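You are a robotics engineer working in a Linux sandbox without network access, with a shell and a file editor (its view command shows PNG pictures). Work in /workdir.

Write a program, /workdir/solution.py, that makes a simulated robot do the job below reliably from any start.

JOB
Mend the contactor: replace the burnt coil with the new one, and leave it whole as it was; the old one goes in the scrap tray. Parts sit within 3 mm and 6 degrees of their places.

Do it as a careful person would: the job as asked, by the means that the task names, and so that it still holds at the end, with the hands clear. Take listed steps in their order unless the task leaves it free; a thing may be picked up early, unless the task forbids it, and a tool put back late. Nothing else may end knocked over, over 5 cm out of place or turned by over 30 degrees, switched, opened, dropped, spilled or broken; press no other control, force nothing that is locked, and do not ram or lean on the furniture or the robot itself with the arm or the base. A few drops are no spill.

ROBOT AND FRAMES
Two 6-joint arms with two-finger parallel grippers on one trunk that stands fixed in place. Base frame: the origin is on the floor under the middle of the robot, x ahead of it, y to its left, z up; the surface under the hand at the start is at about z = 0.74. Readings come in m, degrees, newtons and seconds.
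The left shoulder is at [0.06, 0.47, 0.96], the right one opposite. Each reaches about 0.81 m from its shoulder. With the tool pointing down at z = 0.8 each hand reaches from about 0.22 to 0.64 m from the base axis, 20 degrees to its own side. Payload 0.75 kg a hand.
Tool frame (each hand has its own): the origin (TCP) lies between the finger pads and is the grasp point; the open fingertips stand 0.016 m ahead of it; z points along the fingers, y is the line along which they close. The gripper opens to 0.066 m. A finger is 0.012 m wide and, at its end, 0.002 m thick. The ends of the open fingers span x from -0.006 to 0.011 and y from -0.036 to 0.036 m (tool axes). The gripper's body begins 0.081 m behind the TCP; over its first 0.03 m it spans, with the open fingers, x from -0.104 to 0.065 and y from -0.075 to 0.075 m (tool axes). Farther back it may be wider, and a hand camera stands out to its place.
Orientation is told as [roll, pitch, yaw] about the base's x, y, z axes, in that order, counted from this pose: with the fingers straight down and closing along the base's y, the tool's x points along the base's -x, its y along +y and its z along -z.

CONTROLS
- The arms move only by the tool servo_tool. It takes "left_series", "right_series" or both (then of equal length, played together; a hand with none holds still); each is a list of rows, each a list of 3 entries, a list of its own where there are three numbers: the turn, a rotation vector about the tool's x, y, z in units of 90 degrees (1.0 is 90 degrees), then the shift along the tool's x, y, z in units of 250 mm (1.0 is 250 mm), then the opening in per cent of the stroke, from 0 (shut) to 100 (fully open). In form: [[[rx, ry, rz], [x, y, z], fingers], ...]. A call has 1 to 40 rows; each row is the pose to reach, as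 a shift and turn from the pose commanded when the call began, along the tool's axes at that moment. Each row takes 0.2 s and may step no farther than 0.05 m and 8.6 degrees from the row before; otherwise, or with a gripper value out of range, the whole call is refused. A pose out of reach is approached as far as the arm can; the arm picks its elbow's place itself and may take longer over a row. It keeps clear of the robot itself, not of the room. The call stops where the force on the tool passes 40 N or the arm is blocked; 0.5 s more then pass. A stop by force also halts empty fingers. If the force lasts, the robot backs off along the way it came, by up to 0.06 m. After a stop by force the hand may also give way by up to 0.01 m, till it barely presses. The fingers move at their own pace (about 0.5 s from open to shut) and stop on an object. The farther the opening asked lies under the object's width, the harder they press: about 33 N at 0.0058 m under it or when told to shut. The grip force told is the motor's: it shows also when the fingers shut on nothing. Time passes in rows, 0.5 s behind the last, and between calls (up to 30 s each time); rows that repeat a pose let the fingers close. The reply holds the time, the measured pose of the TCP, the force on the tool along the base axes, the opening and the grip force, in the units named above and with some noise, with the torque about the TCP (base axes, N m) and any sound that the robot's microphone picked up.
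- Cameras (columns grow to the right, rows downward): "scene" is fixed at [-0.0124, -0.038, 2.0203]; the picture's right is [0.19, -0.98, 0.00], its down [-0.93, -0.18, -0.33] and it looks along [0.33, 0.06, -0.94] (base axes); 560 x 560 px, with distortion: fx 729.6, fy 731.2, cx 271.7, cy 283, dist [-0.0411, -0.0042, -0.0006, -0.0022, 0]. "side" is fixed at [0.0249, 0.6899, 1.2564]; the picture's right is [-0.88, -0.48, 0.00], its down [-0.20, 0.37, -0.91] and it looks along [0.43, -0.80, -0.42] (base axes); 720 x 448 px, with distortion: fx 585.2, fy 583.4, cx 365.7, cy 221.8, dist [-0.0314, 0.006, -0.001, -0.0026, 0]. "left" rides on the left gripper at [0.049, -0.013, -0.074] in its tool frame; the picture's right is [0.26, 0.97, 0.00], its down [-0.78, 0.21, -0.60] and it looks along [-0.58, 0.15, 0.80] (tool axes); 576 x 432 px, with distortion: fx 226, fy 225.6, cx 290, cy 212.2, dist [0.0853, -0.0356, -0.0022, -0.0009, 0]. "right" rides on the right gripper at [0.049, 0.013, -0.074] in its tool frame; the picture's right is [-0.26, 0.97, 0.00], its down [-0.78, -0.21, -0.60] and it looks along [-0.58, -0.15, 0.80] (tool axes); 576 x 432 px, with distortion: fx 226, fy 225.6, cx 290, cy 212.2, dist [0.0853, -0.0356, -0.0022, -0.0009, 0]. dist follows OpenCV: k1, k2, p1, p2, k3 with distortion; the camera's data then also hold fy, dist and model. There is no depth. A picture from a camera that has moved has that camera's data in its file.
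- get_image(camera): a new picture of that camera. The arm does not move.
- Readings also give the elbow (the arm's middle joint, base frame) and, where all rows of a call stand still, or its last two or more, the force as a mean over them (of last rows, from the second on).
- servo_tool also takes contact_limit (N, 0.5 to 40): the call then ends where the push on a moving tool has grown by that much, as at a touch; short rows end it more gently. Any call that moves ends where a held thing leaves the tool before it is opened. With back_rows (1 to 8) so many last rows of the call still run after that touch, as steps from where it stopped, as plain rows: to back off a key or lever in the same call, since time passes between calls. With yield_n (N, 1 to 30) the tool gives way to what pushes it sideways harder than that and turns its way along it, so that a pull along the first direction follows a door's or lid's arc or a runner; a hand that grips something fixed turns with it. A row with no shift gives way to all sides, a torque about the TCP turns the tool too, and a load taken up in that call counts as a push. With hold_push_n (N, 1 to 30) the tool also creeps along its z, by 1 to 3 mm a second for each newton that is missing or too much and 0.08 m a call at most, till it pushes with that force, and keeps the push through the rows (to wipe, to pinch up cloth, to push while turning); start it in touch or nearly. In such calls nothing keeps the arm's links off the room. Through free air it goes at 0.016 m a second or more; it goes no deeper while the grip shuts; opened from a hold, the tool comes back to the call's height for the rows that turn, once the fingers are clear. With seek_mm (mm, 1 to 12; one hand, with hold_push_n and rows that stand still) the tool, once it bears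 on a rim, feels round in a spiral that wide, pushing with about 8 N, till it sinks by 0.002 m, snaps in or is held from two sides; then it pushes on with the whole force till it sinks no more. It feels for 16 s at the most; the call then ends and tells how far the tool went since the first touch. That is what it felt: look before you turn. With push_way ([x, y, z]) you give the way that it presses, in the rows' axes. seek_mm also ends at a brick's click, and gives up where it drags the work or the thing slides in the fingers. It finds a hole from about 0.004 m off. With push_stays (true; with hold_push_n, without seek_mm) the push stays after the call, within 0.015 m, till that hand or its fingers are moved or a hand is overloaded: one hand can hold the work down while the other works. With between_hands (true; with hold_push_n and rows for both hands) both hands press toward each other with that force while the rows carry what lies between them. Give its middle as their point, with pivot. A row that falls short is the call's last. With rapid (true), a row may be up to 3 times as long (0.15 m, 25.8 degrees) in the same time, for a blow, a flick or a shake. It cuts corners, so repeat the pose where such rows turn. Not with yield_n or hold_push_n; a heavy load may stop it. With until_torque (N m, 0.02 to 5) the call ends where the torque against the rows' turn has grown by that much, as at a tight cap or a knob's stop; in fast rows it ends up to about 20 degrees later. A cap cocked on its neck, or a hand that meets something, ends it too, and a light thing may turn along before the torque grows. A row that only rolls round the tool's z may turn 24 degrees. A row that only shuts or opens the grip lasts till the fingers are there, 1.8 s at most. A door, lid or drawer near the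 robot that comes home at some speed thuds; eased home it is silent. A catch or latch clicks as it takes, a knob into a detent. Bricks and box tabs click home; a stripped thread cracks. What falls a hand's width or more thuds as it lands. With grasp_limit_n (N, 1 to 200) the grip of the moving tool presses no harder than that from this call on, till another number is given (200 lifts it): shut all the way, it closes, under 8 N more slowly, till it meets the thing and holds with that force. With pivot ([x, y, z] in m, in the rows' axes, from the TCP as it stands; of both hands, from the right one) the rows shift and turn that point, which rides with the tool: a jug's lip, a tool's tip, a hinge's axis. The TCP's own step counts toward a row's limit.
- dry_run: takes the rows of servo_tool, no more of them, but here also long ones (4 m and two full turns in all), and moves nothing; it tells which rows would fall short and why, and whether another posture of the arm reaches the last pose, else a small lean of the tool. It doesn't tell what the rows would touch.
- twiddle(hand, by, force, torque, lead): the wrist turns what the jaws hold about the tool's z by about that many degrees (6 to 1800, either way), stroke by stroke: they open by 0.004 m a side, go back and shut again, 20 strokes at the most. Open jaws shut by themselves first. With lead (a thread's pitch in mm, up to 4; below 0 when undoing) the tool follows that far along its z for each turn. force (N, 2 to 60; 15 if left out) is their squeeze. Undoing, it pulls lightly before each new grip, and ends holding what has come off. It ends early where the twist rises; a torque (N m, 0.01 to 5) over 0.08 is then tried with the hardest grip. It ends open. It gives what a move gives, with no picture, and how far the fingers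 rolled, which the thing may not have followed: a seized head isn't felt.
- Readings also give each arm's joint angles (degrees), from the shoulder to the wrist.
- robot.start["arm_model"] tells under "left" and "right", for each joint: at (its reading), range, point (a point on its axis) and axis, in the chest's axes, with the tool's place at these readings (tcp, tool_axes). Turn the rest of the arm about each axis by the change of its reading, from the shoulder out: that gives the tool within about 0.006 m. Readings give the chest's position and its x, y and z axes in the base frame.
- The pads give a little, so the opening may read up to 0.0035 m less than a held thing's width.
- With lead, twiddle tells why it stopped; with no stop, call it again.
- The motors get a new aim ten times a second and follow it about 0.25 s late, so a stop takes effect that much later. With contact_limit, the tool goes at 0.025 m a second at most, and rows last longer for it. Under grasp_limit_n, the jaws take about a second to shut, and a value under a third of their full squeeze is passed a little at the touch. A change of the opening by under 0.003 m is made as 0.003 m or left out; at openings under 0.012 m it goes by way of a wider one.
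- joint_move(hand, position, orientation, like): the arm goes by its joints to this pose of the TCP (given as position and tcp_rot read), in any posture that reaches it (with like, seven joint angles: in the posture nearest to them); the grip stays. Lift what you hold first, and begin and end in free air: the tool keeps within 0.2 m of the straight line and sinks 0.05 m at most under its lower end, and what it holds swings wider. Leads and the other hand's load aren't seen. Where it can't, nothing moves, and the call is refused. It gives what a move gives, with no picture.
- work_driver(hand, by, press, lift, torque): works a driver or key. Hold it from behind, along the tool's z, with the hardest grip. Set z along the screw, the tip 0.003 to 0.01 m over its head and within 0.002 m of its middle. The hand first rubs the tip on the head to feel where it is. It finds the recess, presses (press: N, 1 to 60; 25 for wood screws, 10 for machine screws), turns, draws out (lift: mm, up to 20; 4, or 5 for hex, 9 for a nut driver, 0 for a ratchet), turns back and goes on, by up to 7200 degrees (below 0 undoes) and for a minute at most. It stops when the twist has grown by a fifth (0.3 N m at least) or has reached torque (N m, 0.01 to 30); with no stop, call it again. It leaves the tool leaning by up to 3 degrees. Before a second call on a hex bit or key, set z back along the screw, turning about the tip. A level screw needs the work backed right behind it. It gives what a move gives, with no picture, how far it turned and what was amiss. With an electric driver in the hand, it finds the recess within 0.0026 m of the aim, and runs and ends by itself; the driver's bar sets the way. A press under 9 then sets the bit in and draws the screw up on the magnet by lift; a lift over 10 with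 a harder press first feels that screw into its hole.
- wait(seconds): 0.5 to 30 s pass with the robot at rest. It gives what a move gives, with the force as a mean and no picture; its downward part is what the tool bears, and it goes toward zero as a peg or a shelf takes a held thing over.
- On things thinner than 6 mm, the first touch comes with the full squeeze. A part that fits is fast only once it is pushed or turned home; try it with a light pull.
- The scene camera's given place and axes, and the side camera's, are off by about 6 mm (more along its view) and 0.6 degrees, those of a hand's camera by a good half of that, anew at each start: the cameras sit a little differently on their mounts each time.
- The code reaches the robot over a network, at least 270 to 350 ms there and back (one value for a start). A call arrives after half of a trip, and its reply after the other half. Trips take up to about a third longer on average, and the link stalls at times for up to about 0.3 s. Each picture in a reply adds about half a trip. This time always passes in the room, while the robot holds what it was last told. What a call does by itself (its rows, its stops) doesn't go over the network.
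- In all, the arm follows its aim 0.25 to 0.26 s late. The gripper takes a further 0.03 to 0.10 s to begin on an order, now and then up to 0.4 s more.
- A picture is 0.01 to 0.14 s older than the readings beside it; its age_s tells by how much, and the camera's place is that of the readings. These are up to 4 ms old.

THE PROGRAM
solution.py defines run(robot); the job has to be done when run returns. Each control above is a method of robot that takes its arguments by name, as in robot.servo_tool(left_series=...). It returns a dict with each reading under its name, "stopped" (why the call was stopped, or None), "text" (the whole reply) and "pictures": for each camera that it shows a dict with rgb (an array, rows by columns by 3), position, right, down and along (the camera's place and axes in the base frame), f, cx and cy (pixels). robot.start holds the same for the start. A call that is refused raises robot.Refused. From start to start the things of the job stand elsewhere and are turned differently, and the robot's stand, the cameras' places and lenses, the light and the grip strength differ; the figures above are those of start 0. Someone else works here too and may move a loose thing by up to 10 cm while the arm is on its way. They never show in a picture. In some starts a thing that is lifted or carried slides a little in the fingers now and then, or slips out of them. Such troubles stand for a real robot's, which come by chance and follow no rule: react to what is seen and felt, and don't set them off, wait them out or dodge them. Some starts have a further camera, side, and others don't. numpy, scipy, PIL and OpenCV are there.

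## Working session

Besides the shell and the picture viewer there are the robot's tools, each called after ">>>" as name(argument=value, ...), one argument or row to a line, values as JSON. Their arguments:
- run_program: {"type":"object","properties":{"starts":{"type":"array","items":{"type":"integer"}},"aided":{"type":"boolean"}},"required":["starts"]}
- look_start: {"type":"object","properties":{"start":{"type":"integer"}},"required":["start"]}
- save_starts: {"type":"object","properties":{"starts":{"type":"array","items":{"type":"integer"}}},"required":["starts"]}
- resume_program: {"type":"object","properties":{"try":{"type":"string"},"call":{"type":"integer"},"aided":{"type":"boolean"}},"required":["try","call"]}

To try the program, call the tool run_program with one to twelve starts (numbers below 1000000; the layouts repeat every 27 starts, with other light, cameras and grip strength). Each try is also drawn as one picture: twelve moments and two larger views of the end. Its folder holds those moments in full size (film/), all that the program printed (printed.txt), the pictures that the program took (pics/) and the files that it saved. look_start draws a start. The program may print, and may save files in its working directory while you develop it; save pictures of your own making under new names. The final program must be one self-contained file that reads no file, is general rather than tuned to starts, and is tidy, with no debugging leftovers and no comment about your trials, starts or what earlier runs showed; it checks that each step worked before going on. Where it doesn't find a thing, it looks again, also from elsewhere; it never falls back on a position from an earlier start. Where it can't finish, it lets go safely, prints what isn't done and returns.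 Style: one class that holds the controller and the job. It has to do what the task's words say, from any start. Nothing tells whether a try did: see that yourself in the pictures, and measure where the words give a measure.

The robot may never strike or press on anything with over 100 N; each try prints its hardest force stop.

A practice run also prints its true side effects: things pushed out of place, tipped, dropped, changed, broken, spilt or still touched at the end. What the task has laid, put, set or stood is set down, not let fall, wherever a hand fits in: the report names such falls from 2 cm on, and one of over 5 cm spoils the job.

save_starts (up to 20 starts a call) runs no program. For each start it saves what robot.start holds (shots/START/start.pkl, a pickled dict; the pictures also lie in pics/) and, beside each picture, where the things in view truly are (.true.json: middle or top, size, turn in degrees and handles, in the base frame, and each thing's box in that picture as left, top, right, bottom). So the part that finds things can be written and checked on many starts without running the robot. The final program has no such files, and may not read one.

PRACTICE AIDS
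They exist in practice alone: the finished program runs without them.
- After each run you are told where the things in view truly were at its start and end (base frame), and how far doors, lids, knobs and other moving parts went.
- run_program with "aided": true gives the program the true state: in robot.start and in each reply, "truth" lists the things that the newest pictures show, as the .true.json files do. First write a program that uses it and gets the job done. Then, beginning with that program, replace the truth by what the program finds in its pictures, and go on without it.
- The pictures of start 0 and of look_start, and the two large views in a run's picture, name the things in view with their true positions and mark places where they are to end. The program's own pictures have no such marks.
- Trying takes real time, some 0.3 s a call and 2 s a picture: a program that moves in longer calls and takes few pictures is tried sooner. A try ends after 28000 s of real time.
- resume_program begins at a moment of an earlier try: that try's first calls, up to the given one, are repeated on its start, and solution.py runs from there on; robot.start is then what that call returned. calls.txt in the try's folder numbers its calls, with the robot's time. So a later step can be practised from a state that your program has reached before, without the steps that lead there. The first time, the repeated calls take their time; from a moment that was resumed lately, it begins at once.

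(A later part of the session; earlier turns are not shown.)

View /workdir/pics/m.png

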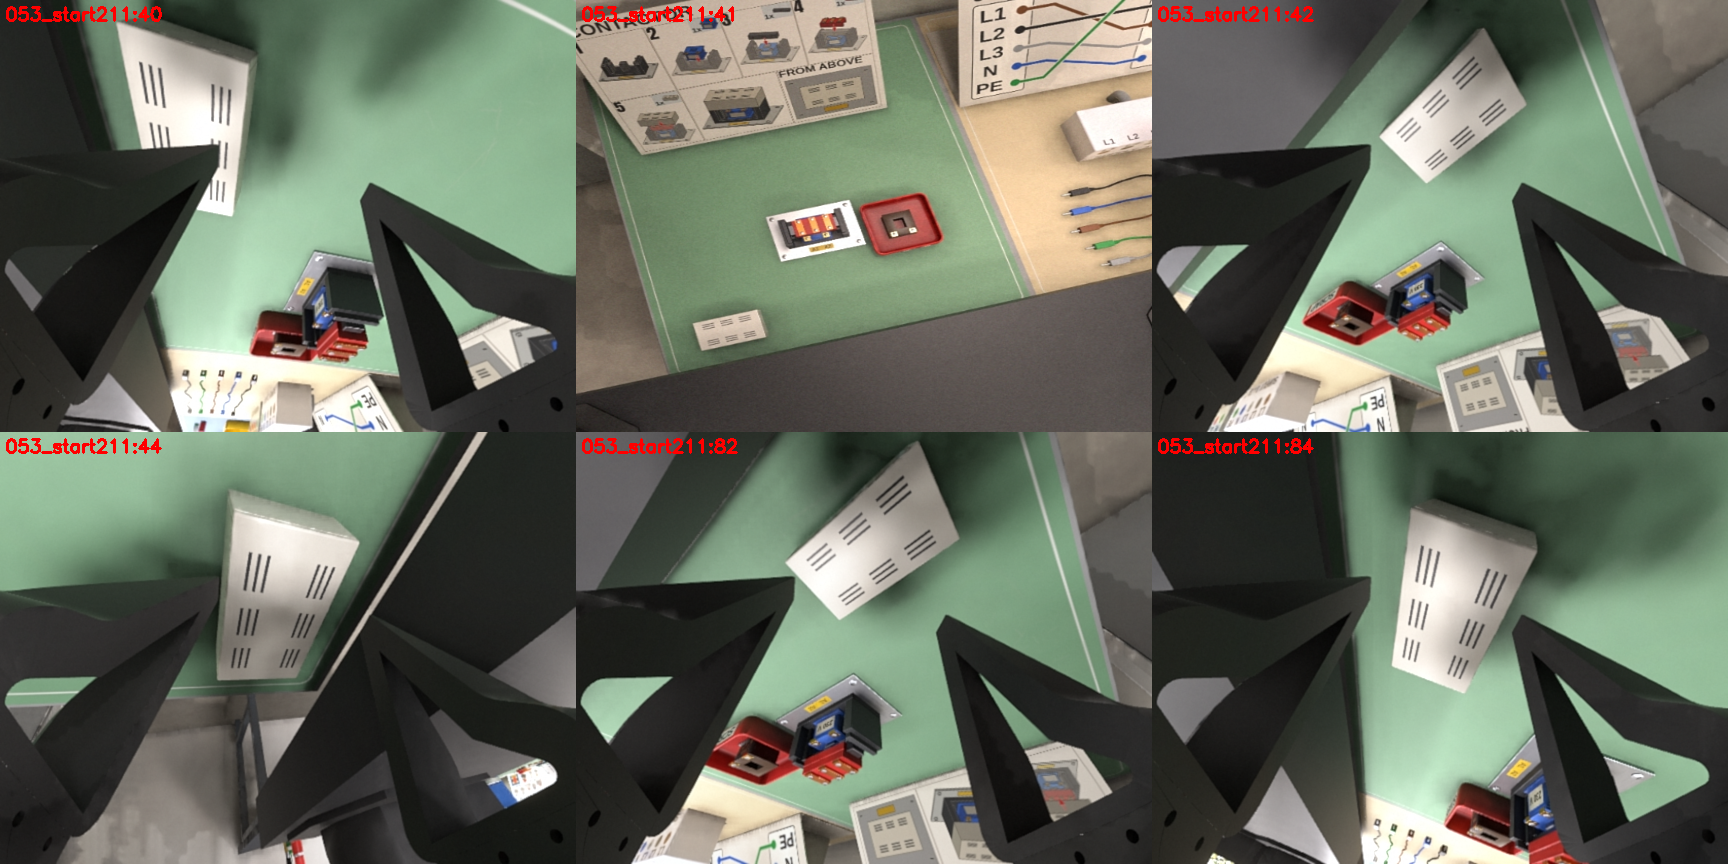

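```bash
cd /workdir; ls; wc -l src/*.py; grep -v '^   fit\|mount' runs/053_start211/log.txt | sed -n '1,400p' | grep -n "not between" | head -3
```

```text
__pycache__
core.py
dev
pics
runs
shots
solution.py
src
src_v009
src_v012
src_v016
src_v017
src_v020
src_v022
src_v023
src_v028
src_v033
src_v036
src_v042
src_v049
src_v051
start0
  180 src/a_geometry.py
  298 src/b_vision.py
  224 src/c_hand.py
  868 src/d_job.py
 1570 total
207:Trouble: the cover is not between the fingers.
224:Trouble: the cover is not between the fingers.
241:Trouble: the cover is not between the fingers.
```

```bash
cd /workdir; cat src/d_job.py
```

```text
# ---------------------------------------------------------------- the job

STEPS = (("cover", "aside"), ("carrier", "aside"), ("armature", "aside"), ("burnt coil", "tray"),
         ("new coil", "seat"), ("armature", "seat"), ("carrier", "seat"), ("cover", "seat"))
FAIR_FIT, GOOD_FIT, SURE_FIT, CLEAR_FIT, FINE_FIT = 0.35, 0.45, 0.55, 0.62, 0.75  # shares of edges seen
LEAST_SIZE = 130  # pixels of edge without which a thing sought from close by is not believed
SLACK = 11 * MM  # by which the fingers open wider than a part where there is little room
TOUCH = 13  # an upward force, in newtons, that the joints' friction does not explain
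PATIENCE = 900  # seconds after which a step is not tried again
TRUNK_REACH, TRUNK_HEIGHT = 0.195, 0.11  # the hands keep off the robot by so much, ahead and above
SWEEP = [np.array([x, y, TABLE]) for y in (0.1, 0.25, -0.05, 0.4, -0.2) for x in (0.33, 0.48)]
# A part at the end of the reach may be taken with the hand canted toward either finger.
CANTS = about(FINGERTIP, np.outer([0, -16, 16], [DEG, 0, 0])) @ shift(np.outer([0, -3, -3], MM * UP))
# A motor leads its joint by the friction, and by a sag that grows with the lever of the hand's
# weight (first row turning down, second row up). A joint at rest sticks, then slips by a least step.
FRICTION = np.array([0.13, 0.35, 0.39, 0.16, 0.22, 0.17]) * DEG
SAG = np.array([[0, 4.0, 0.8, 2.2, 3.6, 0], [0, 0.95, 0.8, 2.2, 3.6, 0]]) * DEG
SLIP = np.array([0.14, 0.2, 0.45, 0.2, 0.28, 0.25]) * DEG
JOINT_SETS = np.array(list(np.ndindex((2,) * 6)))[1:]
# Errors of the tool that count alike: about x, y, z and along x, y, z.
LEEWAY = np.array([0.9 * DEG, 0.9 * DEG, 0.6 * DEG, 0.5 * MM, 0.5 * MM, 1.8 * MM])


class Mender:
    """Drives both arms through the job. A step that goes wrong raises an error and is redone."""

    def __init__(self, robot):
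        self.robot, self.reading = robot, robot.start
        self.arms = [self.new_arm(side) for side in ("left", "right")]
        self.things = {}  # the poses of the things that are not in a hand
        self.lost = {}  # where things were that went astray and have not been picked up since
        self.latched, self.mishaps = True, 0  # mishaps counts those not yet cleared up
        self.mat = np.ones(MAP_SHAPE, bool)
        self.backdrop = np.full(MAP_SHAPE, TABLE + 0.1, np.float32)

    def new_arm(self, side):
        """An arm's measures and state.

        aim holds the motors' angles and trim what has been learnt about their leads. bias corrects
        the joints' readings, and skew and offset what is left of the tool's error. A fix is a pair
        of joint angles and the tool's pose as seen at them; bearings are the fixes by the contactor.
        mount is the camera's pose, and grip that of the held part, in the tool's axes.
        """
        start = self.robot.start
        model = start["arm_model"][side]
        chain = np.array([model["point"][1], model["point"][3], model["point"][5], model["tcp"]])
        arm = SimpleNamespace(
            side=side, lengths=norm(np.diff(chain, axis=0)),
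            shoulder=start["chest position"] + chain[0] @ np.array(start["chest axes"]),
            trim=np.zeros((2, 6)), bias=np.zeros(6), skew=np.eye(4), offset=np.zeros(3),
            fixed_at=None, fixes=[], bearings=[], mount=None, mount_score=-1.0,
            parked=False, opening=STROKE, holds=None, grip=None)
        arm.angles = joints_read(arm, start)
        arm.aim = self.resting_aim(arm)
        return arm

    # ------------------------------------------------------------ moving

    def width(self, arm):
        return self.reading[arm.side + "_grip_width"]

    def push(self, arm):
        """The upward force on the tool."""
        return self.reading[arm.side + "_wrist_force"][2]

    def tool(self, arm, angles=None):
        """The tool's true pose: that of the joints, corrected by what the camera last saw."""
        read = tool_for(arm, (arm.angles if angles is None else angles) + arm.bias)
        true = arm.skew @ read
        true[..., :3, 3] = read[..., :3, 3] + arm.offset
        return true

    def held(self, arm):
        """The pose of the held part."""
        return self.tool(arm) @ arm.grip

    def joints(self, arm, tools):
        """The joint angles at which the tool truly has these poses."""
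        read = inverse(arm.skew) @ tools
        read[..., :3, 3] = tools[..., :3, 3] - arm.offset
        return joints_for(arm, read) - arm.bias

    def swung(self, arm, tool, rise):
        """The pose to which the shoulder alone brings the tool when it lifts it by that much."""
        angles = self.joints(arm, tool)
        return self.tool(arm, angles + np.eye(6)[1] * rise / rates(arm, angles)[5, 1])

    def leads(self, arm, angles):
        """By how much each motor has to lead its joint to turn it down (first row) or up."""
        return np.outer([-1, 1], FRICTION) + SAG * rates(arm, angles)[5] + arm.trim

    def resting_aim(self, arm):
        return arm.angles + self.leads(arm, arm.angles).mean(0)

    def reckon_aim(self, arm):
        """After a mishap, take the motors' aim to be one at which free joints would rest as they do."""
        arm.aim = arm.angles + np.clip(arm.aim - arm.angles, *self.leads(arm, arm.angles))

    def command(self, arm, aims):
        """Send the motors through these joint angles, in rows that servo_tool accepts."""
        path = [arm.aim]
        for aim in aims:
            a, b = tool_for(arm, np.array([path[-1], aim]))
            rows = int(max(norm(b[:3, 3] - a[:3, 3]) / 0.04, angle_between(a, b) / (7 * DEG))) + 1
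            path += list(np.linspace(path[-1], aim, rows + 1)[1:])
        for first in range(1, len(path), 40):
            aims = np.array(path[first:first + 40])
            rows = [[(rotvec_of(step) / (np.pi / 2)).tolist(), (step[:3, 3] / 0.25).tolist(),
                     float(100 * arm.opening / STROKE)]
                    for step in inverse(tool_for(arm, arm.aim)) @ tool_for(arm, aims)]
            self.reading = self.robot.servo_tool(**{arm.side + "_series": rows})
            arm.angles, arm.aim, arm.parked = joints_read(arm, self.reading), aims[-1], False
            self.check_move(arm)

    def check_move(self, arm):
        """Listen for the cover's latch, and raise an error if the move stopped or lost its load."""
        self.latched |= "snap" in self.reading.get("heard", "")
        trouble = self.reading["stopped"]
        if trouble:
            arm.trim[:] = 0
            arm.aim = self.resting_aim(arm)
        elif "out of reach" in self.reading["text"]:
            trouble = "a pose is out of reach"
            self.reckon_aim(arm)
        if arm.holds and self.width(arm) < width_in(arm.holds, inverse(arm.grip)) - 8 * MM:
            name, arm.holds = arm.holds, None
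            self.things[name] = self.held(arm)
            self.lose(name, "left the fingers")
        if trouble:
            raise RuntimeError(trouble)

    def follow(self, arm, path, free=True):
        """Move through joint angles with each motor leading, and learn from where the joints stop."""
        there, since, way, aims = arm.angles, arm.angles, np.zeros(6), [arm.aim]
        for angles in path:
            turning = np.sign(angles - there) * (np.abs(angles - there) > SLIP / 3)
            since = np.where(turning * (turning != way), there, since)
            way, there = np.where(turning, turning, way), np.where(turning, angles, there)
            down, up = self.leads(arm, angles)
            aims.append(np.where(turning, angles + np.where(turning > 0, up, down), aims[-1]))
        self.command(arm, aims[1:])
        asked, short = np.abs(there - since), there - arm.angles
        telling = (asked > 0.9 * SLIP) & (free | (short * way < 0.4 * asked))
        sides = np.array([way < 0, way > 0]) | (asked > 5 * DEG)
        arm.trim += 0.45 * np.clip(short, -DEG, DEG) * telling * sides
        drift = arm.trim.mean(0) - np.clip(arm.trim.mean(0), -0.6 * DEG, 0.6 * DEG)
        arm.aim, arm.trim = arm.aim - drift, np.clip(arm.trim - drift, -1.2 * DEG, 1.2 * DEG)

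    def glide(self, arm, goal, stride=10 * MM, free=True):
        """Move the tool in a straight line; free tells that nothing should be in its way."""
        self.follow(arm, self.joints(arm, line_between(self.tool(arm), goal, stride)), free)

    def errors(self, arm, goal):
        """What each joint does at the fingertips or the held part, and what is wanted, in leeways."""
        point = arm.grip[:3, 3] if arm.holds else FINGERTIP
        effects = rates(arm, arm.angles, point) / LEEWAY[:, None]
        return effects, effects @ (self.joints(arm, goal) - arm.angles)

    def nudge(self, arm, goal, free=True):
        """Make a short move with only those joints that are worth unsticking."""
        effects, wanted = self.errors(arm, goal)
        steps = np.linalg.pinv(effects * JOINT_SETS[:, None]) @ wanted
        steps = JOINT_SETS * np.sign(steps) * np.maximum(np.abs(steps), SLIP)
        reversing = steps * (arm.aim - self.resting_aim(arm)) < 0
        scatter = JOINT_SETS * SLIP * norm(effects.T) * np.where(reversing, 0.7, 0.5)
        best = np.argmin(np.hypot(norm(steps @ effects.T - wanted), norm(scatter)))
        self.follow(arm, [arm.angles + steps[best]], free)

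    def settle(self, arm, goal, leeways, tries=5):
        """Bring the tool within so many leeways of the goal; True if something bears it up."""
        if np.abs(self.errors(arm, goal)[1]).max() > 8:
            self.glide(arm, goal)
        for _ in range(tries):
            if self.push(arm) < TOUCH and np.abs(self.errors(arm, goal)[1]).max() > leeways:
                self.nudge(arm, goal)
        return self.push(arm) > TOUCH

    def descend(self, arm, goal, stride, way=UP):
        """Go down to the goal in short steps; True if something bears the tool up."""
        height = self.tool(arm)[2, 3] - goal[2, 3]
        for level in np.linspace(height, 0, int(max(height, 0) / stride) + 2)[1:]:
            self.nudge(arm, raised(goal, level, way), free=False)
            before, height = height, self.tool(arm)[2, 3] - goal[2, 3]
            push, stalled = self.push(arm), before - height < 0.4 * stride
            if push > TOUCH or stalled and height - level > (4 if push > 10.5 else 6) * MM:
                return True
        return False

    def relax(self, arm):
        """Stop pressing: aim each joint where it stands."""
        self.command(arm, [self.resting_aim(arm)])

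    def set_fingers(self, arm, opening):
        arm.opening = min(opening, STROKE)
        self.command(arm, [arm.aim] * 2)

    def ground(self, margin, without=None):
        """Heights of everything on the table, each thing widened by the margin."""
        heights = [heights_of(name, at) for name, at in self.things.items() if name != without]
        return widened(np.max(heights + [self.backdrop], 0), margin)

    def adopt_fix(self, arm, angles, true):
        """Correct the tool's pose so that it is the true one at these joint angles."""
        read, arm.fixed_at = tool_for(arm, angles + arm.bias), angles
        arm.skew, arm.offset = pose(rotvec_of(true @ inverse(read))), (true - read)[:3, 3]

    def recall_fix(self, arm, goal):
        """Correct the tool's pose as the camera did in the posture most like the goal's."""
        if arm.fixes:
            there, last = self.joints(arm, goal), (arm.fixed_at, self.tool(arm, arm.fixed_at))
            self.adopt_fix(arm, *min(arm.fixes + [last], key=lambda fix: np.abs(fix[0] - there).sum()))

    def travel(self, arm, goal):
        """Go to the goal, or as low over it as is safe, rising no more than the ground demands."""
        self.recall_fix(arm, goal)
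        start, points = self.tool(arm), hand_points(self.width(arm))
        margin = 18 * MM if arm.fixed_at is not None else 35 * MM
        if arm.holds:
            points, margin = np.vstack([points, apply(arm.grip, BODIES[arm.holds].points[::3])]), 14 * MM
        first, last = self.joints(arm, np.array([start, goal]))
        count = int(max(norm((goal - start)[:3, 3]) / 0.025, np.abs(last - first).max() / (6 * DEG)))
        part = np.linspace(0, 1, count + 2)[:, None]
        tools = self.tool(arm, first + part * (last - first))
        lift = margin - clearance(self.ground(14 * MM), tools, points)
        apart = 0.025 * np.maximum(np.abs(part - part.T) * (count + 1) - 1.5, 0)
        dip = min(count, 6) * 2.5 * MM  # in fast moves the joints trail unevenly
        heights = (tools[:, 2, 3] + lift + dip - 0.7 * apart).max(1)  # ramps lead up to each obstacle
        heights = np.minimum(np.maximum.accumulate(heights), np.maximum.accumulate(heights[::-1])[::-1])
        tools = raised(tools, np.maximum(heights - tools[:, 2, 3], 0))
        self.follow(arm, self.joints(arm, np.concatenate([
            line_between(start, tools[0], 12 * MM), tools[1:],
            line_between(tools[-1], raised(goal, max(lift[-1], 0)), 15 * MM)])))

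    def park(self, arm):
        if not arm.parked:
            self.travel(arm, shift([*arm.shoulder[:2] + [0.27, 0], TABLE + 0.24]) @ turn("y", np.pi))
            arm.parked = True

    def make_way(self, arm):
        """Park the other arm."""
        self.park(self.arms[arm is self.arms[0]])

    # ------------------------------------------------------------ looking

    def picture(self, camera):
        return self.robot.get_image(camera=camera)["pictures"][camera]

    def calibrate(self, arm, picture):
        """Find where the camera sits on the hand from the outline of the open fingers."""
        view = view_of(picture)
        view.camera = inverse(tool_for(arm, arm.angles)) @ view.camera
        found = best_match(view, [lambda change: finger_edges(view, self.width(arm), change)],
                           spread(view.camera, (0.3, 0.3, 0.3), (2, 2, 4.5)), 24)
        if found and found.score > arm.mount_score:
            arm.mount, arm.mount_score = inverse(found.correction) @ view.camera, found.score

    def hand_view(self, arm):
        """A new view from the hand's camera, with the fingers masked out."""
        picture = self.picture(arm.side)
        if arm.mount_score < 0.95 and self.width(arm) > 60 * MM:
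            self.calibrate(arm, picture)
        tool = self.tool(arm)
        view = view_of(picture, tool @ arm.mount)
        for shape in (FINGER_BLADE, FINGER_KNUCKLE):
            for finger in both_fingers(shape, self.width(arm)):
                fill_hull(view.free, project(view, apply(tool, finger)), 0)
        view.free = cv2.erode(view.free, np.ones((7, 7), np.uint8))
        return view

    def scene_view(self):
        self.withdraw()
        return view_of(self.picture("scene"))

    def doubt(self, arm, afresh=False):
        """How unsure the tool's pose is; that grows with the way gone since the camera fixed it."""
        tilt, place = 3.0, 11.0
        if arm.fixed_at is not None and not afresh:
            gone = np.abs(arm.angles - arm.fixed_at).sum() / DEG
< truncated lines 279-574 >
...ach place (rows); infinite if it fails."""
        if len(places) > 250:
            return np.vstack([self.efforts(arm, name, half, grasps) for half in np.array_split(places, 2)])
        tools = places[:, None] @ grasps
        span = norm(tools[..., :3, 3] - arm.offset - arm.lengths[2] * tools[..., :3, 2] - arm.shoulder)
        lean = np.arccos(np.clip(-tools[..., 2, 2], -1, 1))
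        able = (span < 0.57) & (span > 0.27) & (lean < 56 * DEG) & (np.abs(tools[..., 2, 1]) < 0.4)
        costs, tools, span, lean = np.full(able.shape, np.inf), tools[able], span[able], lean[able]
        if able.any():
            _, shoulder, _, _, wrist, roll = self.joints(arm, tools).T / DEG
            limited = (shoulder > -13) | (wrist > 116) | (wrist < 20) | (np.abs(roll) > 160)
            snug = (width_in(name, grasps) + SLACK)[np.nonzero(able)[1]]
            blocked, grazing, brushing, cramped, tight = (
                clearance(self.ground(margin * MM, name), tools, points) < 0.5 * MM
                for margin, points in ((0, hand_points(snug, 0)), (0, hand_points(snug)), (14, PALM),
                                       (6, hand_points(snug)), (14, hand_points(STROKE))))
            stretch = np.maximum(span - 0.51, 0) / 0.025
            strain = (lean / (25 * DEG)) ** 2 + stretch ** 3 + (roll / 180) ** 2
            risk = 30 * grazing + 20 * brushing + 3 * cramped + tight
            costs[able] = np.where(limited | blocked, np.inf, strain + risk)
        return costs

    def refuge(self, arm):
        """A pose on the mat for the held part, upright if may be, and not where it just went wrong."""
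        self.mat &= norm((MAP_POINTS - self.held(arm)[:3, 3])[..., :2]) > 10 * MM
        for fall in (6 * MM, 15 * MM):  # the fingertips may meet the mat before the part does
            for rests in rests_of(arm.holds):
                spots, costs = self.free_spots(arm.holds, rests)
                costs += self.efforts(arm, arm.holds, raised(spots, fall), inverse(arm.grip)[None])[:, 0]
                if np.isfinite(costs).any():
                    return spots[costs.argmin()]
        raise RuntimeError(f"there is no room to set down the {arm.holds}")

    def plan(self, name, where):
        """The next move of a part toward its place: the arm, the grasp, the goal and its kind.

        Where no one grasp serves well at both ends, the part stops on the mat and is taken anew. A
        fallen part may have to stand on end before that, and even first be turned as it lies.
        """
        def efforts(places, grasps):
            return np.array([self.efforts(arm, name, places, grasps) for arm in self.arms])

        start, grasps, rests = self.things[name][None], grasps_of(name, where == "seat"), rests_of(name)
        grasps = grasps[np.minimum((start @ grasps)[:, 2, 2], grasps[:, 2, 2]) < -0.5]
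        takes = grasps @ CANTS[:, None]
        picks = np.array([efforts(start, some) + cost for some, cost in zip(takes, (0, 15, 15))])
        cants, picks = picks.argmin(0), picks.min(0)
        ends, end_costs = self.goals(name, where)
        drops = efforts(ends, grasps) + end_costs[:, None]
        if where == "seat":
            drops += 12 * (grasps[:, 2, 2] > -np.cos(32 * DEG))
        costs = picks + drops
        for stands, bearable in ((rests[0], 7), (rests[1:3], np.inf), (rests[3:], np.inf)):
            if costs.min(initial=np.inf) < bearable:
                break
            spots, spot_costs = self.free_spots(name, stands)
            keep = np.argsort(spot_costs + 20 * np.abs(spots[:, 1, 3]))[:1500]
            stops = efforts(spots[keep], grasps)
            onward = (stops + drops.min(1, initial=np.inf)[:, None]).min((0, 2)) + spot_costs[keep] + 3
            drops = stops + onward[:, None]
            if (picks + drops).min(initial=np.inf) < costs.min(initial=np.inf):
                costs, ends, where = picks + drops, spots[keep], "aside"
        if not np.isfinite(costs).any():
            self.lose(name, "can't be taken as it lies")
        side, end, grasp = np.unravel_index(costs.argmin(), costs.shape)
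        return self.arms[side], takes[cants[side, 0, grasp], grasp], ends[end], where

    # ------------------------------------------------------------ handling

    def approach(self, arm, name, grasp):
        """Bring the open fingers just over a part, looking at it on the way."""
        planned = self.things[name]
        self.travel(arm, raised(planned @ grasp @ shift(-30 * MM * UP), 30 * MM))
        for look in range(4):
            self.see(arm, name)
            distance, angle = misfit(name, self.things[name], planned)
            if distance > 20 * MM or angle > 12 * DEG:
                raise RuntimeError(f"the {name} does not lie as was thought")
            at = self.things[name]
            goal, way = at @ grasp, way_out(at, grasp)
            gap = (self.tool(arm) - goal)[:3, 3]
            if look and norm(gap - gap[2] * way) < 4 * MM:
                break
            depth = apply(at, hull_of(name))[:, 2].max() - apply(goal, hand_points(STROKE))[:, 2].min()
            self.settle(arm, raised(goal, depth + 7 * MM, way), 3)

    def feel_for_mat(self, arm, name, goal):
        """Fix the tool's height by touch, beside a part too slim to show how far away it is."""
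        if self.descend(arm, raised(goal, -25 * MM), 5 * MM):
            self.relax(arm)
            height = clearance(self.ground(0, name), self.tool(arm), hand_points(self.width(arm)))
            arm.offset = arm.offset - min(height, 8 * MM) * UP
        self.glide(arm, raised(goal, 4 * MM))

    def pick(self, arm, name, grasp):
        """Take hold of a part, and check by the fingers' width that it is held."""
        self.approach(arm, name, grasp)
        goal, way = self.things[name] @ grasp, way_out(self.things[name], grasp)
        if clearance(self.ground(14 * MM, name), goal, hand_points(STROKE)) < 0:
            self.set_fingers(arm, width_in(name, grasp) + SLACK)
        if name == "armature" and name in self.lost and not self.is_over_base(name, self.things[name]):
            self.feel_for_mat(arm, name, goal)
        if self.descend(arm, raised(goal, 1.5 * MM, way), 6 * MM, way) or self.settle(arm, goal, 1.5, 4):
            height = (self.tool(arm) - goal)[2, 3]
            if height > 6 * MM:
                self.lose(name, "does not let the fingers down beside it")
            self.relax(arm)
            self.glide(arm, raised(goal, height + 2 * MM, way))
        self.set_fingers(arm, 0)
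        if abs(self.width(arm) - width_in(name, grasp) + MM) > 3 * MM:
            self.lose(name, "is not between the fingers")
        arm.holds, arm.grip = name, squared(name, inverse(self.tool(arm)) @ self.things.pop(name))
        self.lost.pop(name, None)
        self.latched &= name != "cover"

    def release(self, arm):
        """Let go of a part that rests on something, and rise to where the camera sees it."""
        self.relax(arm)
        self.things[arm.holds], arm.holds = self.held(arm), None
        self.set_fingers(arm, self.width(arm) + SLACK)
        self.glide(arm, raised(self.tool(arm), 38 * MM))
        self.set_fingers(arm, STROKE)

    def set_down(self, arm, goal, in_tray=False):
        """Lower the held part until the mat or the tray bears it, let go and look at it."""
        name = arm.holds
        self.travel(arm, goal @ inverse(arm.grip))
        view = self.hand_view(arm)
        self.see_grip(arm, view)
        if in_tray:
            before = self.things["tray"]
            self.see_loose(arm, view, "tray")
            goal = self.things["tray"] @ inverse(before) @ goal
        tool = goal @ inverse(arm.grip)
        self.settle(arm, raised(tool, 8 * MM), 4)
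        if not self.descend(arm, raised(tool, -24 * MM), 4 * MM):
            raise RuntimeError(f"nothing bears the {name}")
        self.release(arm)
        arm.offset = arm.offset + (middle_of(name, goal) - middle_of(name, self.things[name])) * UP
        self.things[name] = goal
        self.see_loose(arm, self.hand_view(arm), name)

    def abandon(self, arm):
        """Lay the held part on whatever is beneath it."""
        name, tool = arm.holds, self.tool(arm)
        self.descend(arm, raised(tool, TABLE - 20 * MM - tool[2, 3]), 6 * MM)
        self.release(arm)
        self.lose(name, "had to be let go")

    def line_up(self, arm, seat):
        """Look and correct until the shoulder alone lowers the held part into its guides."""
        name, shape = arm.holds, BODIES[arm.holds]
        foot, rim = hull_of(name)[::2], raised(seat, shape.rim - shape.seat)
        for look in range(5):
            view = self.hand_view(arm)
            if not self.see_grip(arm, view, 0.1 if name == "armature" else 0):
                raise RuntimeError(f"the {name} can't be made out in the hand")
            self.see_base(arm, view)
            gap = (self.held(arm) - rim)[2, 3]
            miss = apply(inverse(rim) @ self.swung(arm, self.tool(arm), -gap) @ arm.grip, foot) - foot
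            aligned = np.abs(miss[:, :2]).max() < (0.6 + 0.25 * look) * MM and np.ptp(miss[:, 2]) < 3 * MM
            if aligned and gap < 9 * MM:
                break
            over = self.swung(arm, rim @ inverse(arm.grip), gap if 3 * MM < gap < 7 * MM else 5 * MM)
            self.settle(arm, over, 1.2 if gap < 10 * MM else 2, tries=4)
        entered = self.swung(arm, self.tool(arm), (rim - self.held(arm))[2, 3] - 4 * MM)
        self.follow(arm, [self.joints(arm, entered)], free=False)

    def sink(self, arm, seat):
        """Lower the held part, circling under light pressure where it lands on a rim; True if home."""
        shape, tool = BODIES[arm.holds], seat @ inverse(arm.grip)
        circle = turn("z", np.arange(12) * np.pi / 6)[:, :3, 0]
        height = (self.tool(arm) - tool)[2, 3]
        landed = height > shape.rim - shape.seat - 2.5 * MM
        for radius, leeway in np.array([(1.5, 3), (1.8, 4), (2.4, 4), (2.7, 4)]) * MM:
            if landed:
                self.relax(arm)
                ring = shift(radius * circle) @ raised(tool, height - 4.5 * MM)
                self.follow(arm, self.joints(arm, ring), free=False)
            self.descend(arm, raised(tool, -8 * MM), 4.5 * MM)
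            height = (self.tool(arm) - tool)[2, 3]
            landed = height > leeway
            if not landed:
                return True
        return False

    def insert(self, arm, seat):
        """Put the held part into its seat, let go and look at it."""
        name, shape = arm.holds, BODIES[arm.holds]
        self.glide(arm, raised(self.tool(arm), 20 * MM))
        self.see_grip(arm, self.hand_view(arm))
        self.travel(arm, seat @ inverse(arm.grip))
        for _ in range(3):
            self.line_up(arm, seat)
            if self.sink(arm, seat):
                self.release(arm)
                self.see_seated(arm, name)
                return
            self.relax(arm)
            self.glide(arm, raised(seat @ inverse(arm.grip), shape.rim - shape.seat + 12 * MM), 6 * MM)
        raise RuntimeError(f"the {name} does not go in")

    def press_home(self, arm):
        """Push on the middle of the cover with shut fingers until it is heard to snap in."""
        over = self.tool(arm)
        top = apply(self.things["cover"], 2 * BODIES["cover"].middle[None])
        touching = shift((top - apply(over, FINGERTIP[None]))[0]) @ over
        self.set_fingers(arm, 0)
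        self.settle(arm, raised(touching, 7 * MM), 4)
        for depth in np.arange(3, 46, 3) * MM:
            if not self.latched and self.push(arm) < 31:
                strayed = (self.tool(arm) - touching)[:3, 3] * (1 - UP)
                self.glide(arm, shift(-depth * UP - strayed) @ touching, 4 * MM, free=False)
        self.relax(arm)
        self.glide(arm, over)
        self.set_fingers(arm, STROKE)
        if not self.latched:
            raise RuntimeError("the cover does not snap in")

    # ------------------------------------------------------------ the whole

    def advance(self, name, where):
        """Make the next move that takes a part toward its place; True once it is seen to be there."""
        for thing in (name, "tray") if where == "tray" else (name,):
            if thing not in self.things:
                self.find(thing)
        if self.is_at(name, where):
            return True
        arm, grasp, goal, where = self.plan(name, where)
        self.make_way(arm)
        self.pick(arm, name, grasp)
        if where == "seat":
            self.insert(arm, goal)
            if name == "cover" and self.is_seated(name):
                self.press_home(arm)
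        else:
            self.set_down(arm, goal, in_tray=where == "tray")
        return False

    def recover(self):
        """Get the hands empty and clear after a step that went wrong."""
        for arm in self.arms:
            if arm.parked:
                continue
            self.relax(arm)
            if not arm.holds:
                self.set_fingers(arm, self.width(arm) + SLACK)
            if self.tool(arm)[2, 3] < TABLE + 0.12:
                self.glide(arm, raised(self.tool(arm), 30 * MM))
            self.reckon_aim(arm)
            if arm.holds and self.mishaps > 4:
                self.abandon(arm)
            elif arm.holds:
                with suppress(RuntimeError):
                    self.see_grip(arm, self.hand_view(arm))
                self.set_down(arm, self.refuge(arm))
            self.set_fingers(arm, STROKE)
        self.mishaps = 0

    def withdraw(self):
        for arm in self.arms:
            self.park(arm)
        return True

    def persist(self, step, *arguments):
        """Repeat a step until it reports success, clearing up after each mishap; False if in vain."""
        deadline = self.reading["time"] + PATIENCE
        for _ in range(12):
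            try:
                if self.mishaps:
                    self.recover()
                if self.reading["time"] > deadline:
                    break
                if step(*arguments):
                    return True
            except Exception as trouble:  # whatever it is, the hands must end empty and clear
                print(f"Trouble: {trouble}.")
                self.mishaps += 1
        return False

    def mend(self):
        """Take the steps in turn; a part that is out of the contactor does not hold up the rest."""
        undone = list(STEPS)
        for name, where in STEPS if self.persist(self.survey) else ():
            if self.persist(self.advance, name, where):
                undone.remove((name, where))
            elif where == "seat" or self.is_over_base(name, {**self.lost, **self.others()}[name]):
                break
        self.persist(self.withdraw)
        if undone:
            print("Not done:", ", ".join(f"{name} to {where}" for name, where in undone))


def run(robot):
    Mender(robot).mend()
```

```bash
cd /workdir; sed -n 275,578p src/d_job.py
```

```text
        """How unsure the tool's pose is; that grows with the way gone since the camera fixed it."""
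        tilt, place = 3.0, 11.0
        if arm.fixed_at is not None and not afresh:
            gone = np.abs(arm.angles - arm.fixed_at).sum() / DEG
            tilt, place = min(0.5 + 0.025 * gone, 2.5), min(1.2 + 0.07 * gone, 7.0)
        return spread(shift(self.tool(arm)[:3, 3]), [tilt] * 3, [place, place, min(place, 6)])

    def others(self, *names):
        """The poses of all things but these, with what the hands hold."""
        held = {arm.holds: self.held(arm) for arm in self.arms if arm.holds}
        return {name: at for name, at in {**self.things, **held}.items() if name not in names}

    def lose(self, name, reason):
        """Give up a thing's pose, so that it will be looked for again."""
        self.lost[name] = self.things.pop(name)
        raise RuntimeError(f"the {name} {reason}")

    def refix(self, arm, view, correction, bearing=False):
        """Correct the tool's pose, and with it the view's; a bearing also tells the joints' biases."""
        fix, view.camera = (arm.angles, correction @ self.tool(arm)), correction @ view.camera
        if bearing:
            arm.bearings.append(fix)
            arm.bias = joint_biases(arm)
        if not arm.holds:
            arm.fixes.append(fix)
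        self.adopt_fix(arm, *fix)
        for other in self.arms:
            if other.fixed_at is None:  # the offset is largely the scene camera's error, which both share
                other.offset = 0.7 * arm.offset * (1 - UP)

    def see_base(self, arm, view, without=None):
        """Fix the tool's pose by the contactor, which stands still; a poor fit widens the search."""
        whole = {name: at for name, at in self.things.items()
                 if name == "base" or name != without and self.is_seated(name)}
        around = [{name: shift([x, y, 0]) @ at for name, at in whole.items()}
                  for x, y in np.mgrid[-22:23:22, -22:23:22].reshape(2, -1).T * MM]
        fits, doubt = [], self.doubt(arm)
        for guesses, twists, tries in (([whole], doubt, 24), ([whole], 2 * doubt, 60),
                                       (around, self.doubt(arm, afresh=True), 12)):
            found = fit(view, guesses, self.others(*whole), twists, tries)
            fits.append(found if found and found.size > LEAST_SIZE else None)
            found = best_of(fits, (0, 0.03, 0.1), GOOD_FIT)
            if found and found.score > CLEAR_FIT:
                break
        if not found:
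            raise RuntimeError("the contactor is not where it was expected")
        self.refix(arm, view, whole["base"] @ inverse(found.poses["base"]), found.score > CLEAR_FIT)

    def see_label(self, view):
        """Check by its label and the old coil's terminals which way round the contactor stands."""
        whole = self.others("tray", "new coil")
        ways = [{name: at @ turn("z", angle) for name, at in whole.items()} for angle in (0, np.pi)]
        self.things.update(likeliest(view, ways, self.others(*whole)))

    def see_terminals(self, view, name):
        """Check by its terminals which way round and up the new coil is."""
        if name == "new coil":
            ways = [{name: at} for at in self.things[name] @ COIL_LIKES]
            self.things.update(likeliest(view, ways, self.others(name)))

    def see_loose(self, arm, view, name):
        """Look for a thing that lies on the table near its known place, and level the tool by it."""
        at, doubt = self.things[name], self.doubt(arm)
        if name == "armature":  # too slim to tell the tool's tilt or height
            doubt = doubt * np.array([0.05, 0.05, 1, 1.3, 1.3, 0.5])[:, None]
        twists = np.vstack([doubt, spread(shift(middle_of(name, at)), (0.1, 0.1, 4), (4, 4, 0.1))])
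        guesses = at @ COIL_LIKES[:2 if "coil" in name and abs(at[2, 2]) > 0.9 else 1]
        found = fit(view, [{name: guess} for guess in guesses], self.others(name), twists, 30)
        if not found or found.score < (CLEAR_FIT if name == "cover" else GOOD_FIT):  # its slots repeat
            self.lose(name, "is not where it was expected")
        seen, up = found.poses[name], UP @ guesses[found.index][:3, :3]
        levelling = about(self.tool(arm)[:3, 3], np.cross(seen[:3, :3] @ up, UP))
        gap = middle_of(name, at) - middle_of(name, levelling @ seen)
        correction = shift(gap if arm.fixed_at is None and norm(gap) < 35 * MM else gap * UP) @ levelling
        self.refix(arm, view, correction)
        self.things[name] = correction @ seen
        self.see_terminals(view, name)

    def see_grip(self, arm, view, margin=0.0):
        """Measure how the held part sits; a change has to fit better by the margin. False if unseen."""
        name, tool, others = arm.holds, self.tool(arm), self.others(arm.holds)
        at, pads = self.held(arm), tool @ shift(10 * MM * UP)
        same, near = spread(pads, [0.1] * 3, [0.1] * 3), spread(pads, (0.6, 0.8, 0.6), (1.5, 0.8, 1.5))
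        slide = spread(pads, (0.1, 6, 0.1), (5, 0.05, 5))  # only along the pads can it go far
        kept, eased, slid = (fit(view, [{name: at}], others, twists, tries)
                             for twists, tries in ((same, 1), (near, 12), (slide, 40)))
        slid = slid and fit(view, [slid.poses], others, near, 6)
        found = best_of((kept, eased, slid), (0, margin, margin + 0.08), FAIR_FIT)
        if found:
            arm.grip = inverse(tool) @ found.poses[name]
            return True
        swings = about(pads[:3, 3], np.outer(np.arange(15, 360, 15) * DEG, tool[:3, 1])) @ at
        found = fit(view, [{name: swing} for swing in swings], others, np.vstack([near, slide]), 6)
        if found and found.score > GOOD_FIT:
            arm.grip = inverse(tool) @ found.poses[name]
            raise RuntimeError(f"the {name} has swung round in the fingers")
        return False

    def fit_in_seat(self, view, name):
        twists = spread(self.seat_of(name), (0.1, 0.1, 0.6), (0.7, 0.7, 0.3))
        return fit(view, [{name: self.seat_of(name)}], self.others(name), twists, 6)

    def see_seated(self, arm, name):
        """Measure where a part lies that was put into the contactor, trusting that it sank home."""
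        view, at = self.hand_view(arm), self.things[name]
        with suppress(RuntimeError):  # the part may hide it
            self.see_base(arm, view, without=name)
        free = fit(view, [{name: at}], self.others(name), spread(at, (4, 3, 1.5), (1.5, 1.5, 4)), 40)
        trust = 0.35 if name == "armature" else 0.22
        found = best_of([self.fit_in_seat(view, name), free], (0, trust), GOOD_FIT)
        if not found:
            self.lose(name, "can't be made out in the contactor")
        self.things[name] = found.poses[name]
        self.see_terminals(view, name)

    def see(self, arm, name):
        view = self.hand_view(arm)
        if not self.is_seated(name):
            self.see_loose(arm, view, name)
            return
        self.see_base(arm, view)
        if name == "burnt coil":
            self.see_label(view)

    def search(self, view, name, doubt=np.zeros((0, 6)), faces=1):
        """Look all over a view for a thing on the mat or in the tray; its fits, the best first."""
        others, rests, fits = self.others(name), rests_of(name)[:faces, :24 // BODIES[name].symmetry], []
        colours = colour_map(view)
        places = sightings(view, colours, name, others, 3)
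        if faces > 1 and "tray" in others:
            places.append(others["tray"][:3, 3] + TRAY_FLOOR * UP)
        for place in places:
            guesses = [{name: at} for at in shift(place) @ rests.reshape(-1, 4, 4)]
            if name == "base":
                for guess in guesses:
                    guess["cover"] = raised(guess[name], BODIES["cover"].seat)
            ray = place - view.camera[:3, 3]
            parallax = np.append(np.zeros(3), 0.5 * BODIES[name].half[2] * (ray / ray[2] - UP))
            twists = np.vstack([doubt, parallax, spread(shift(place), (0.1, 0.1, 5), (9, 9, 0.5))])
            found = fit(view, guesses, others, twists, 1)
            if found and wears_its_colours(view, colours, name, found.poses):
                guess = guesses[found.index][name]
                found = fit(view, [found.poses], others, twists / 2, 20) or found
                slid = (middle_of(name, found.poses[name]) - middle_of(name, guess)) * (1 - UP)
                spin = rotvec_of(found.poses[name] @ inverse(guess)) * UP
                found.at = shift(slid) @ about(place, spin) @ guess
                fits.append(found)
        return sorted(fits, key=lambda found: -found.evidence)

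    def hover(self, place, height=0.0):
        """Bring the nearer hand over a place at that height. Gives its view and the doubt about it."""
        arm = self.arms[int(place[1] < 0)]
        way = place[:2] - arm.shoulder[:2]
        lean = np.arctan2(max(norm(way) - 0.45, 0), 0.32)
        self.make_way(arm)
        self.travel(arm, shift([*place[:2], TABLE + height]) @ turn("z", np.arctan2(way[1], way[0]))
                    @ turn("y", np.pi - lean) @ shift((arm.lengths[2] - 0.32 / np.cos(lean)) * UP))
        view = self.hand_view(arm)
        if "base" in self.things:
            with suppress(RuntimeError):
                self.see_base(arm, view)
        return view, self.doubt(arm)

    def look_on_table(self, place, name):
        """Look for a thing round a place. Gives a score, lower off the bare table, and the pose."""
        faces = dict(base=1, tray=1, cover=6, carrier=6).get(name, 5)  # the rest look alike upside down
        view, doubt = self.hover(place)
        for found in self.search(view, name, doubt, faces):
            clutter = look_up(self.backdrop, middle_of(name, found.at)) - self.backdrop.min()
            if found.score - 10 * clutter > GOOD_FIT and found.size > LEAST_SIZE:
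                return found.score - 10 * clutter, found.at
        return 0, None

    def fit_perched(self, view, doubt, place, name):
        """Fit a part in any of the ways in which it may have come to rest on or against other things."""
        ground, others = self.ground(0), self.others(name)
        dice = np.random.default_rng(int(self.reading["time"]))
        perches = perches_of(name, self.seat_of(name), (20, 25, 25, 40), ground, dice)
        for spot in sightings(view, colour_map(view), name, self.others(name, "tray"), 3):
            if norm((spot - place)[:2]) < 0.12:
                perches += perches_of(name, shift(spot), (10, 10, 180, 55), ground, dice)
        twists = np.vstack([doubt, spread(shift(place), (4, 4, 4), (4, 4, 3))])
        found = fit(view, [{name: at} for at in perches], others, twists, 1)
        for _ in range(2 if found else 0):
            twists = spread(shift(middle_of(name, found.poses[name])), [10] * 3, [4] * 3)
            found = fit(view, [found.poses], others, twists, 300) or found
        return found

    def look_aslant(self, place, name):
        """Look round a place for a part in, on or against other things. Gives a score and the pose."""
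        view, doubt = self.hover(place, 50 * MM)
        colours, ground, seen = colour_map(view), self.ground(6 * MM), [(0, None)]
        seated, perched = self.fit_in_seat(view, name), self.fit_perched(view, doubt, place, name)
        for found, bonus in ((seated, 0.12), (perched, 0)):  # a fit in the seat is seldom a chance match
            if found and found.size > LEAST_SIZE and wears_its_colours(view, colours, name, found.poses):
                seen.append((found.score + bonus, found.poses[name]))
        score, at = max(seen, key=itemgetter(0))
        if score > SURE_FIT and look_up(ground, apply(at, BODIES[name].points)).max() < TABLE + MM:
            return self.look_on_table(middle_of(name, at), name)  # with nothing to lean on, it lies flat
        return score, at

    def find(self, name):
        """Look for a thing at hints, then all over, asking less of its best fit with each look."""
        last, best = self.lost.get(name), (0, None)
        hints = [middle_of(name, found.at) for found in self.search(self.scene_view(), name)]
        hints[1:1] = [] if last is None else [middle_of(name, last)]
        looks = [(self.look_on_table, place) for place in hints + SWEEP]
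        if last is not None and name != "tray":
            looks.insert(len(hints), (self.look_aslant, middle_of(name, last)))
            looks.insert(0 if self.is_over_base(name, last, 30 * MM) else len(hints) + 1,
                         (self.look_aslant, middle_of(name, self.seat_of(name))))
        for count, (look, place) in enumerate(looks):
            score, at = best = max(best, look(place, name), key=itemgetter(0))
            if score > max(FINE_FIT - 0.04 * count, GOOD_FIT if name == "tray" else SURE_FIT):
                self.things[name] = nearest_like(name, at, at if last is None else last)
                return
        raise RuntimeError(f"the {name} was not found")

    def map_table(self, view):
        """Map the mat round the contactor, and allow for whatever may rise beyond the bare table."""
        base, regions = self.things["base"][:3, 3], cv2.connectedComponents(mat_in(view, self.things))[1]
        self.mat = regions == look_up(regions, base)
        bare = cv2.morphologyEx(on_map(view, colour_map(view) == "beige"), cv2.MORPH_OPEN, disc(8))
        bare = cv2.morphologyEx(bare | self.mat, cv2.MORPH_CLOSE, disc(8)) > 0
        beyond = ~in_sight(view, project(view, MAP_POINTS))
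        for arm in self.arms:  # past the picture's edge, trust the hands' cameras, less their error
            first = view_of(self.robot.start["pictures"][arm.side])
            self.mat |= beyond & (distance_from(mat_in(first, {}) == 0) > 30 * MM)
        clutter = np.minimum(2 * distance_from(bare | self.mat), 15 * MM)
        rise = np.maximum(hidden_heights(bare, view.camera[:3, 3], base[0]), clutter)
        rise[MAP_POINTS[..., 0] < TRUNK_REACH] = TRUNK_HEIGHT
        self.backdrop = (TABLE + rise).astype(np.float32)

    def survey(self):
        """Calibrate the hands' cameras, find the things and map the table."""
        for arm in self.arms:
            self.calibrate(arm, self.robot.start["pictures"][arm.side])
        view = self.scene_view()
        for name in ("base", "tray", "new coil"):
            fits = self.search(view, name)
            if fits and fits[0].score > GOOD_FIT:
                self.things[name] = fits[0].at
            else:
                self.find(name)
            if name == "base":
                self.things.update({part: self.seat_of(part) for part, _ in STEPS[:4]})
        self.map_table(view)
        return True

    # ------------------------------------------------------------ planning

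    def seat_of(self, name):
        return raised(self.things["base"], BODIES[name].seat)

    def is_seated(self, name):
        distance, angle = misfit(name, self.things[name], self.seat_of(name))
        return name != "base" and distance < 3.2 * MM and angle < 4 * DEG

    def is_over_base(self, name, at, margin=0.0):
        offset = apply(inverse(self.things["base"]), middle_of(name, at)[None])[0]
        return (np.abs(offset) < BODIES["base"].half + margin)[:2].all()

    def is_at(self, name, where):
        """Whether a part was last seen in its seat, aside or in the tray."""
        if where == "seat":
            return self.is_seated(name) and name not in self.lost and (name != "cover" or self.latched)
        if where == "aside":
            return not self.is_over_base(name, self.things[name])
        spot = apply(inverse(self.things["tray"]) @ self.things[name], hull_of(name))
        return np.abs(spot[:, :2]).max() < 53 * MM and spot[:, 2].min() < TRAY_FLOOR + 4 * MM

    def free_spots(self, name, rests):
        """Poses for a part on the free mat, with a cost for those that are cramped or far off."""
        taken = ~self.mat | (self.ground(6 * MM, name) > TABLE + MM)
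        for missing in self.lost.keys() - self.things.keys():
            taken |= norm((MAP_POINTS - self.lost[missing][:3, 3])[..., :2]) < 0.09
        room = distance_from(taken)
        places = MAP_POINTS[::10, ::10][room[::10, ::10] > 30 * MM]
        spots = (shift(places)[:, None] @ rests.reshape(-1, 4, 4)).reshape(-1, 4, 4)
        gap = look_up(room, apply(spots, BODIES[name].points[::12])).min(1)
        way = norm(spots[:, :2, 3] - self.things["base"][:2, 3])
        cost = (np.maximum(55 * MM - gap, 0) / (20 * MM)) ** 2 + 3 * way
        return spots[gap > 18 * MM], cost[gap > 18 * MM]

    def goals(self, name, where):
        """Poses in which a part may end up, with their costs."""
        if where == "aside":
            axes = pose(rotvec_of(self.things["base"]))
            spots, costs = self.free_spots(name, axes @ turn("z", [0, np.pi / 2]))
            costs += 5 * np.abs(spots[:, :, 0] @ axes[:, 1])  # crosswise only where room is short
            far = np.min([norm(spots[:, :2, 3] - arm.shoulder[:2]) for arm in self.arms], 0) - 0.44
            central = 0.14 - np.abs(spots[:, 1, 3])  # the middle is kept free for handing parts over
            return spots, costs + 15 * np.maximum(far, 0) + 10 * np.maximum(central, 0)
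        if where == "tray":
            poses = raised(self.things["tray"], TRAY_FLOOR) @ rests_of(name).reshape(-1, 4, 4)
            return poses, 4.0 * (poses[:, 2, 2] < 0.5)
        return self.seat_of(name)[None], np.zeros(1)

    def efforts(self, arm, name, places, grasps):
        """The cost of each grasp (columns) on the part at each place (rows); infinite if it fails."""
        if len(places) > 250:
            return np.vstack([self.efforts(arm, name, half, grasps) for half in np.array_split(places, 2)])
        tools = places[:, None] @ grasps
        span = norm(tools[..., :3, 3] - arm.offset - arm.lengths[2] * tools[..., :3, 2] - arm.shoulder)
```

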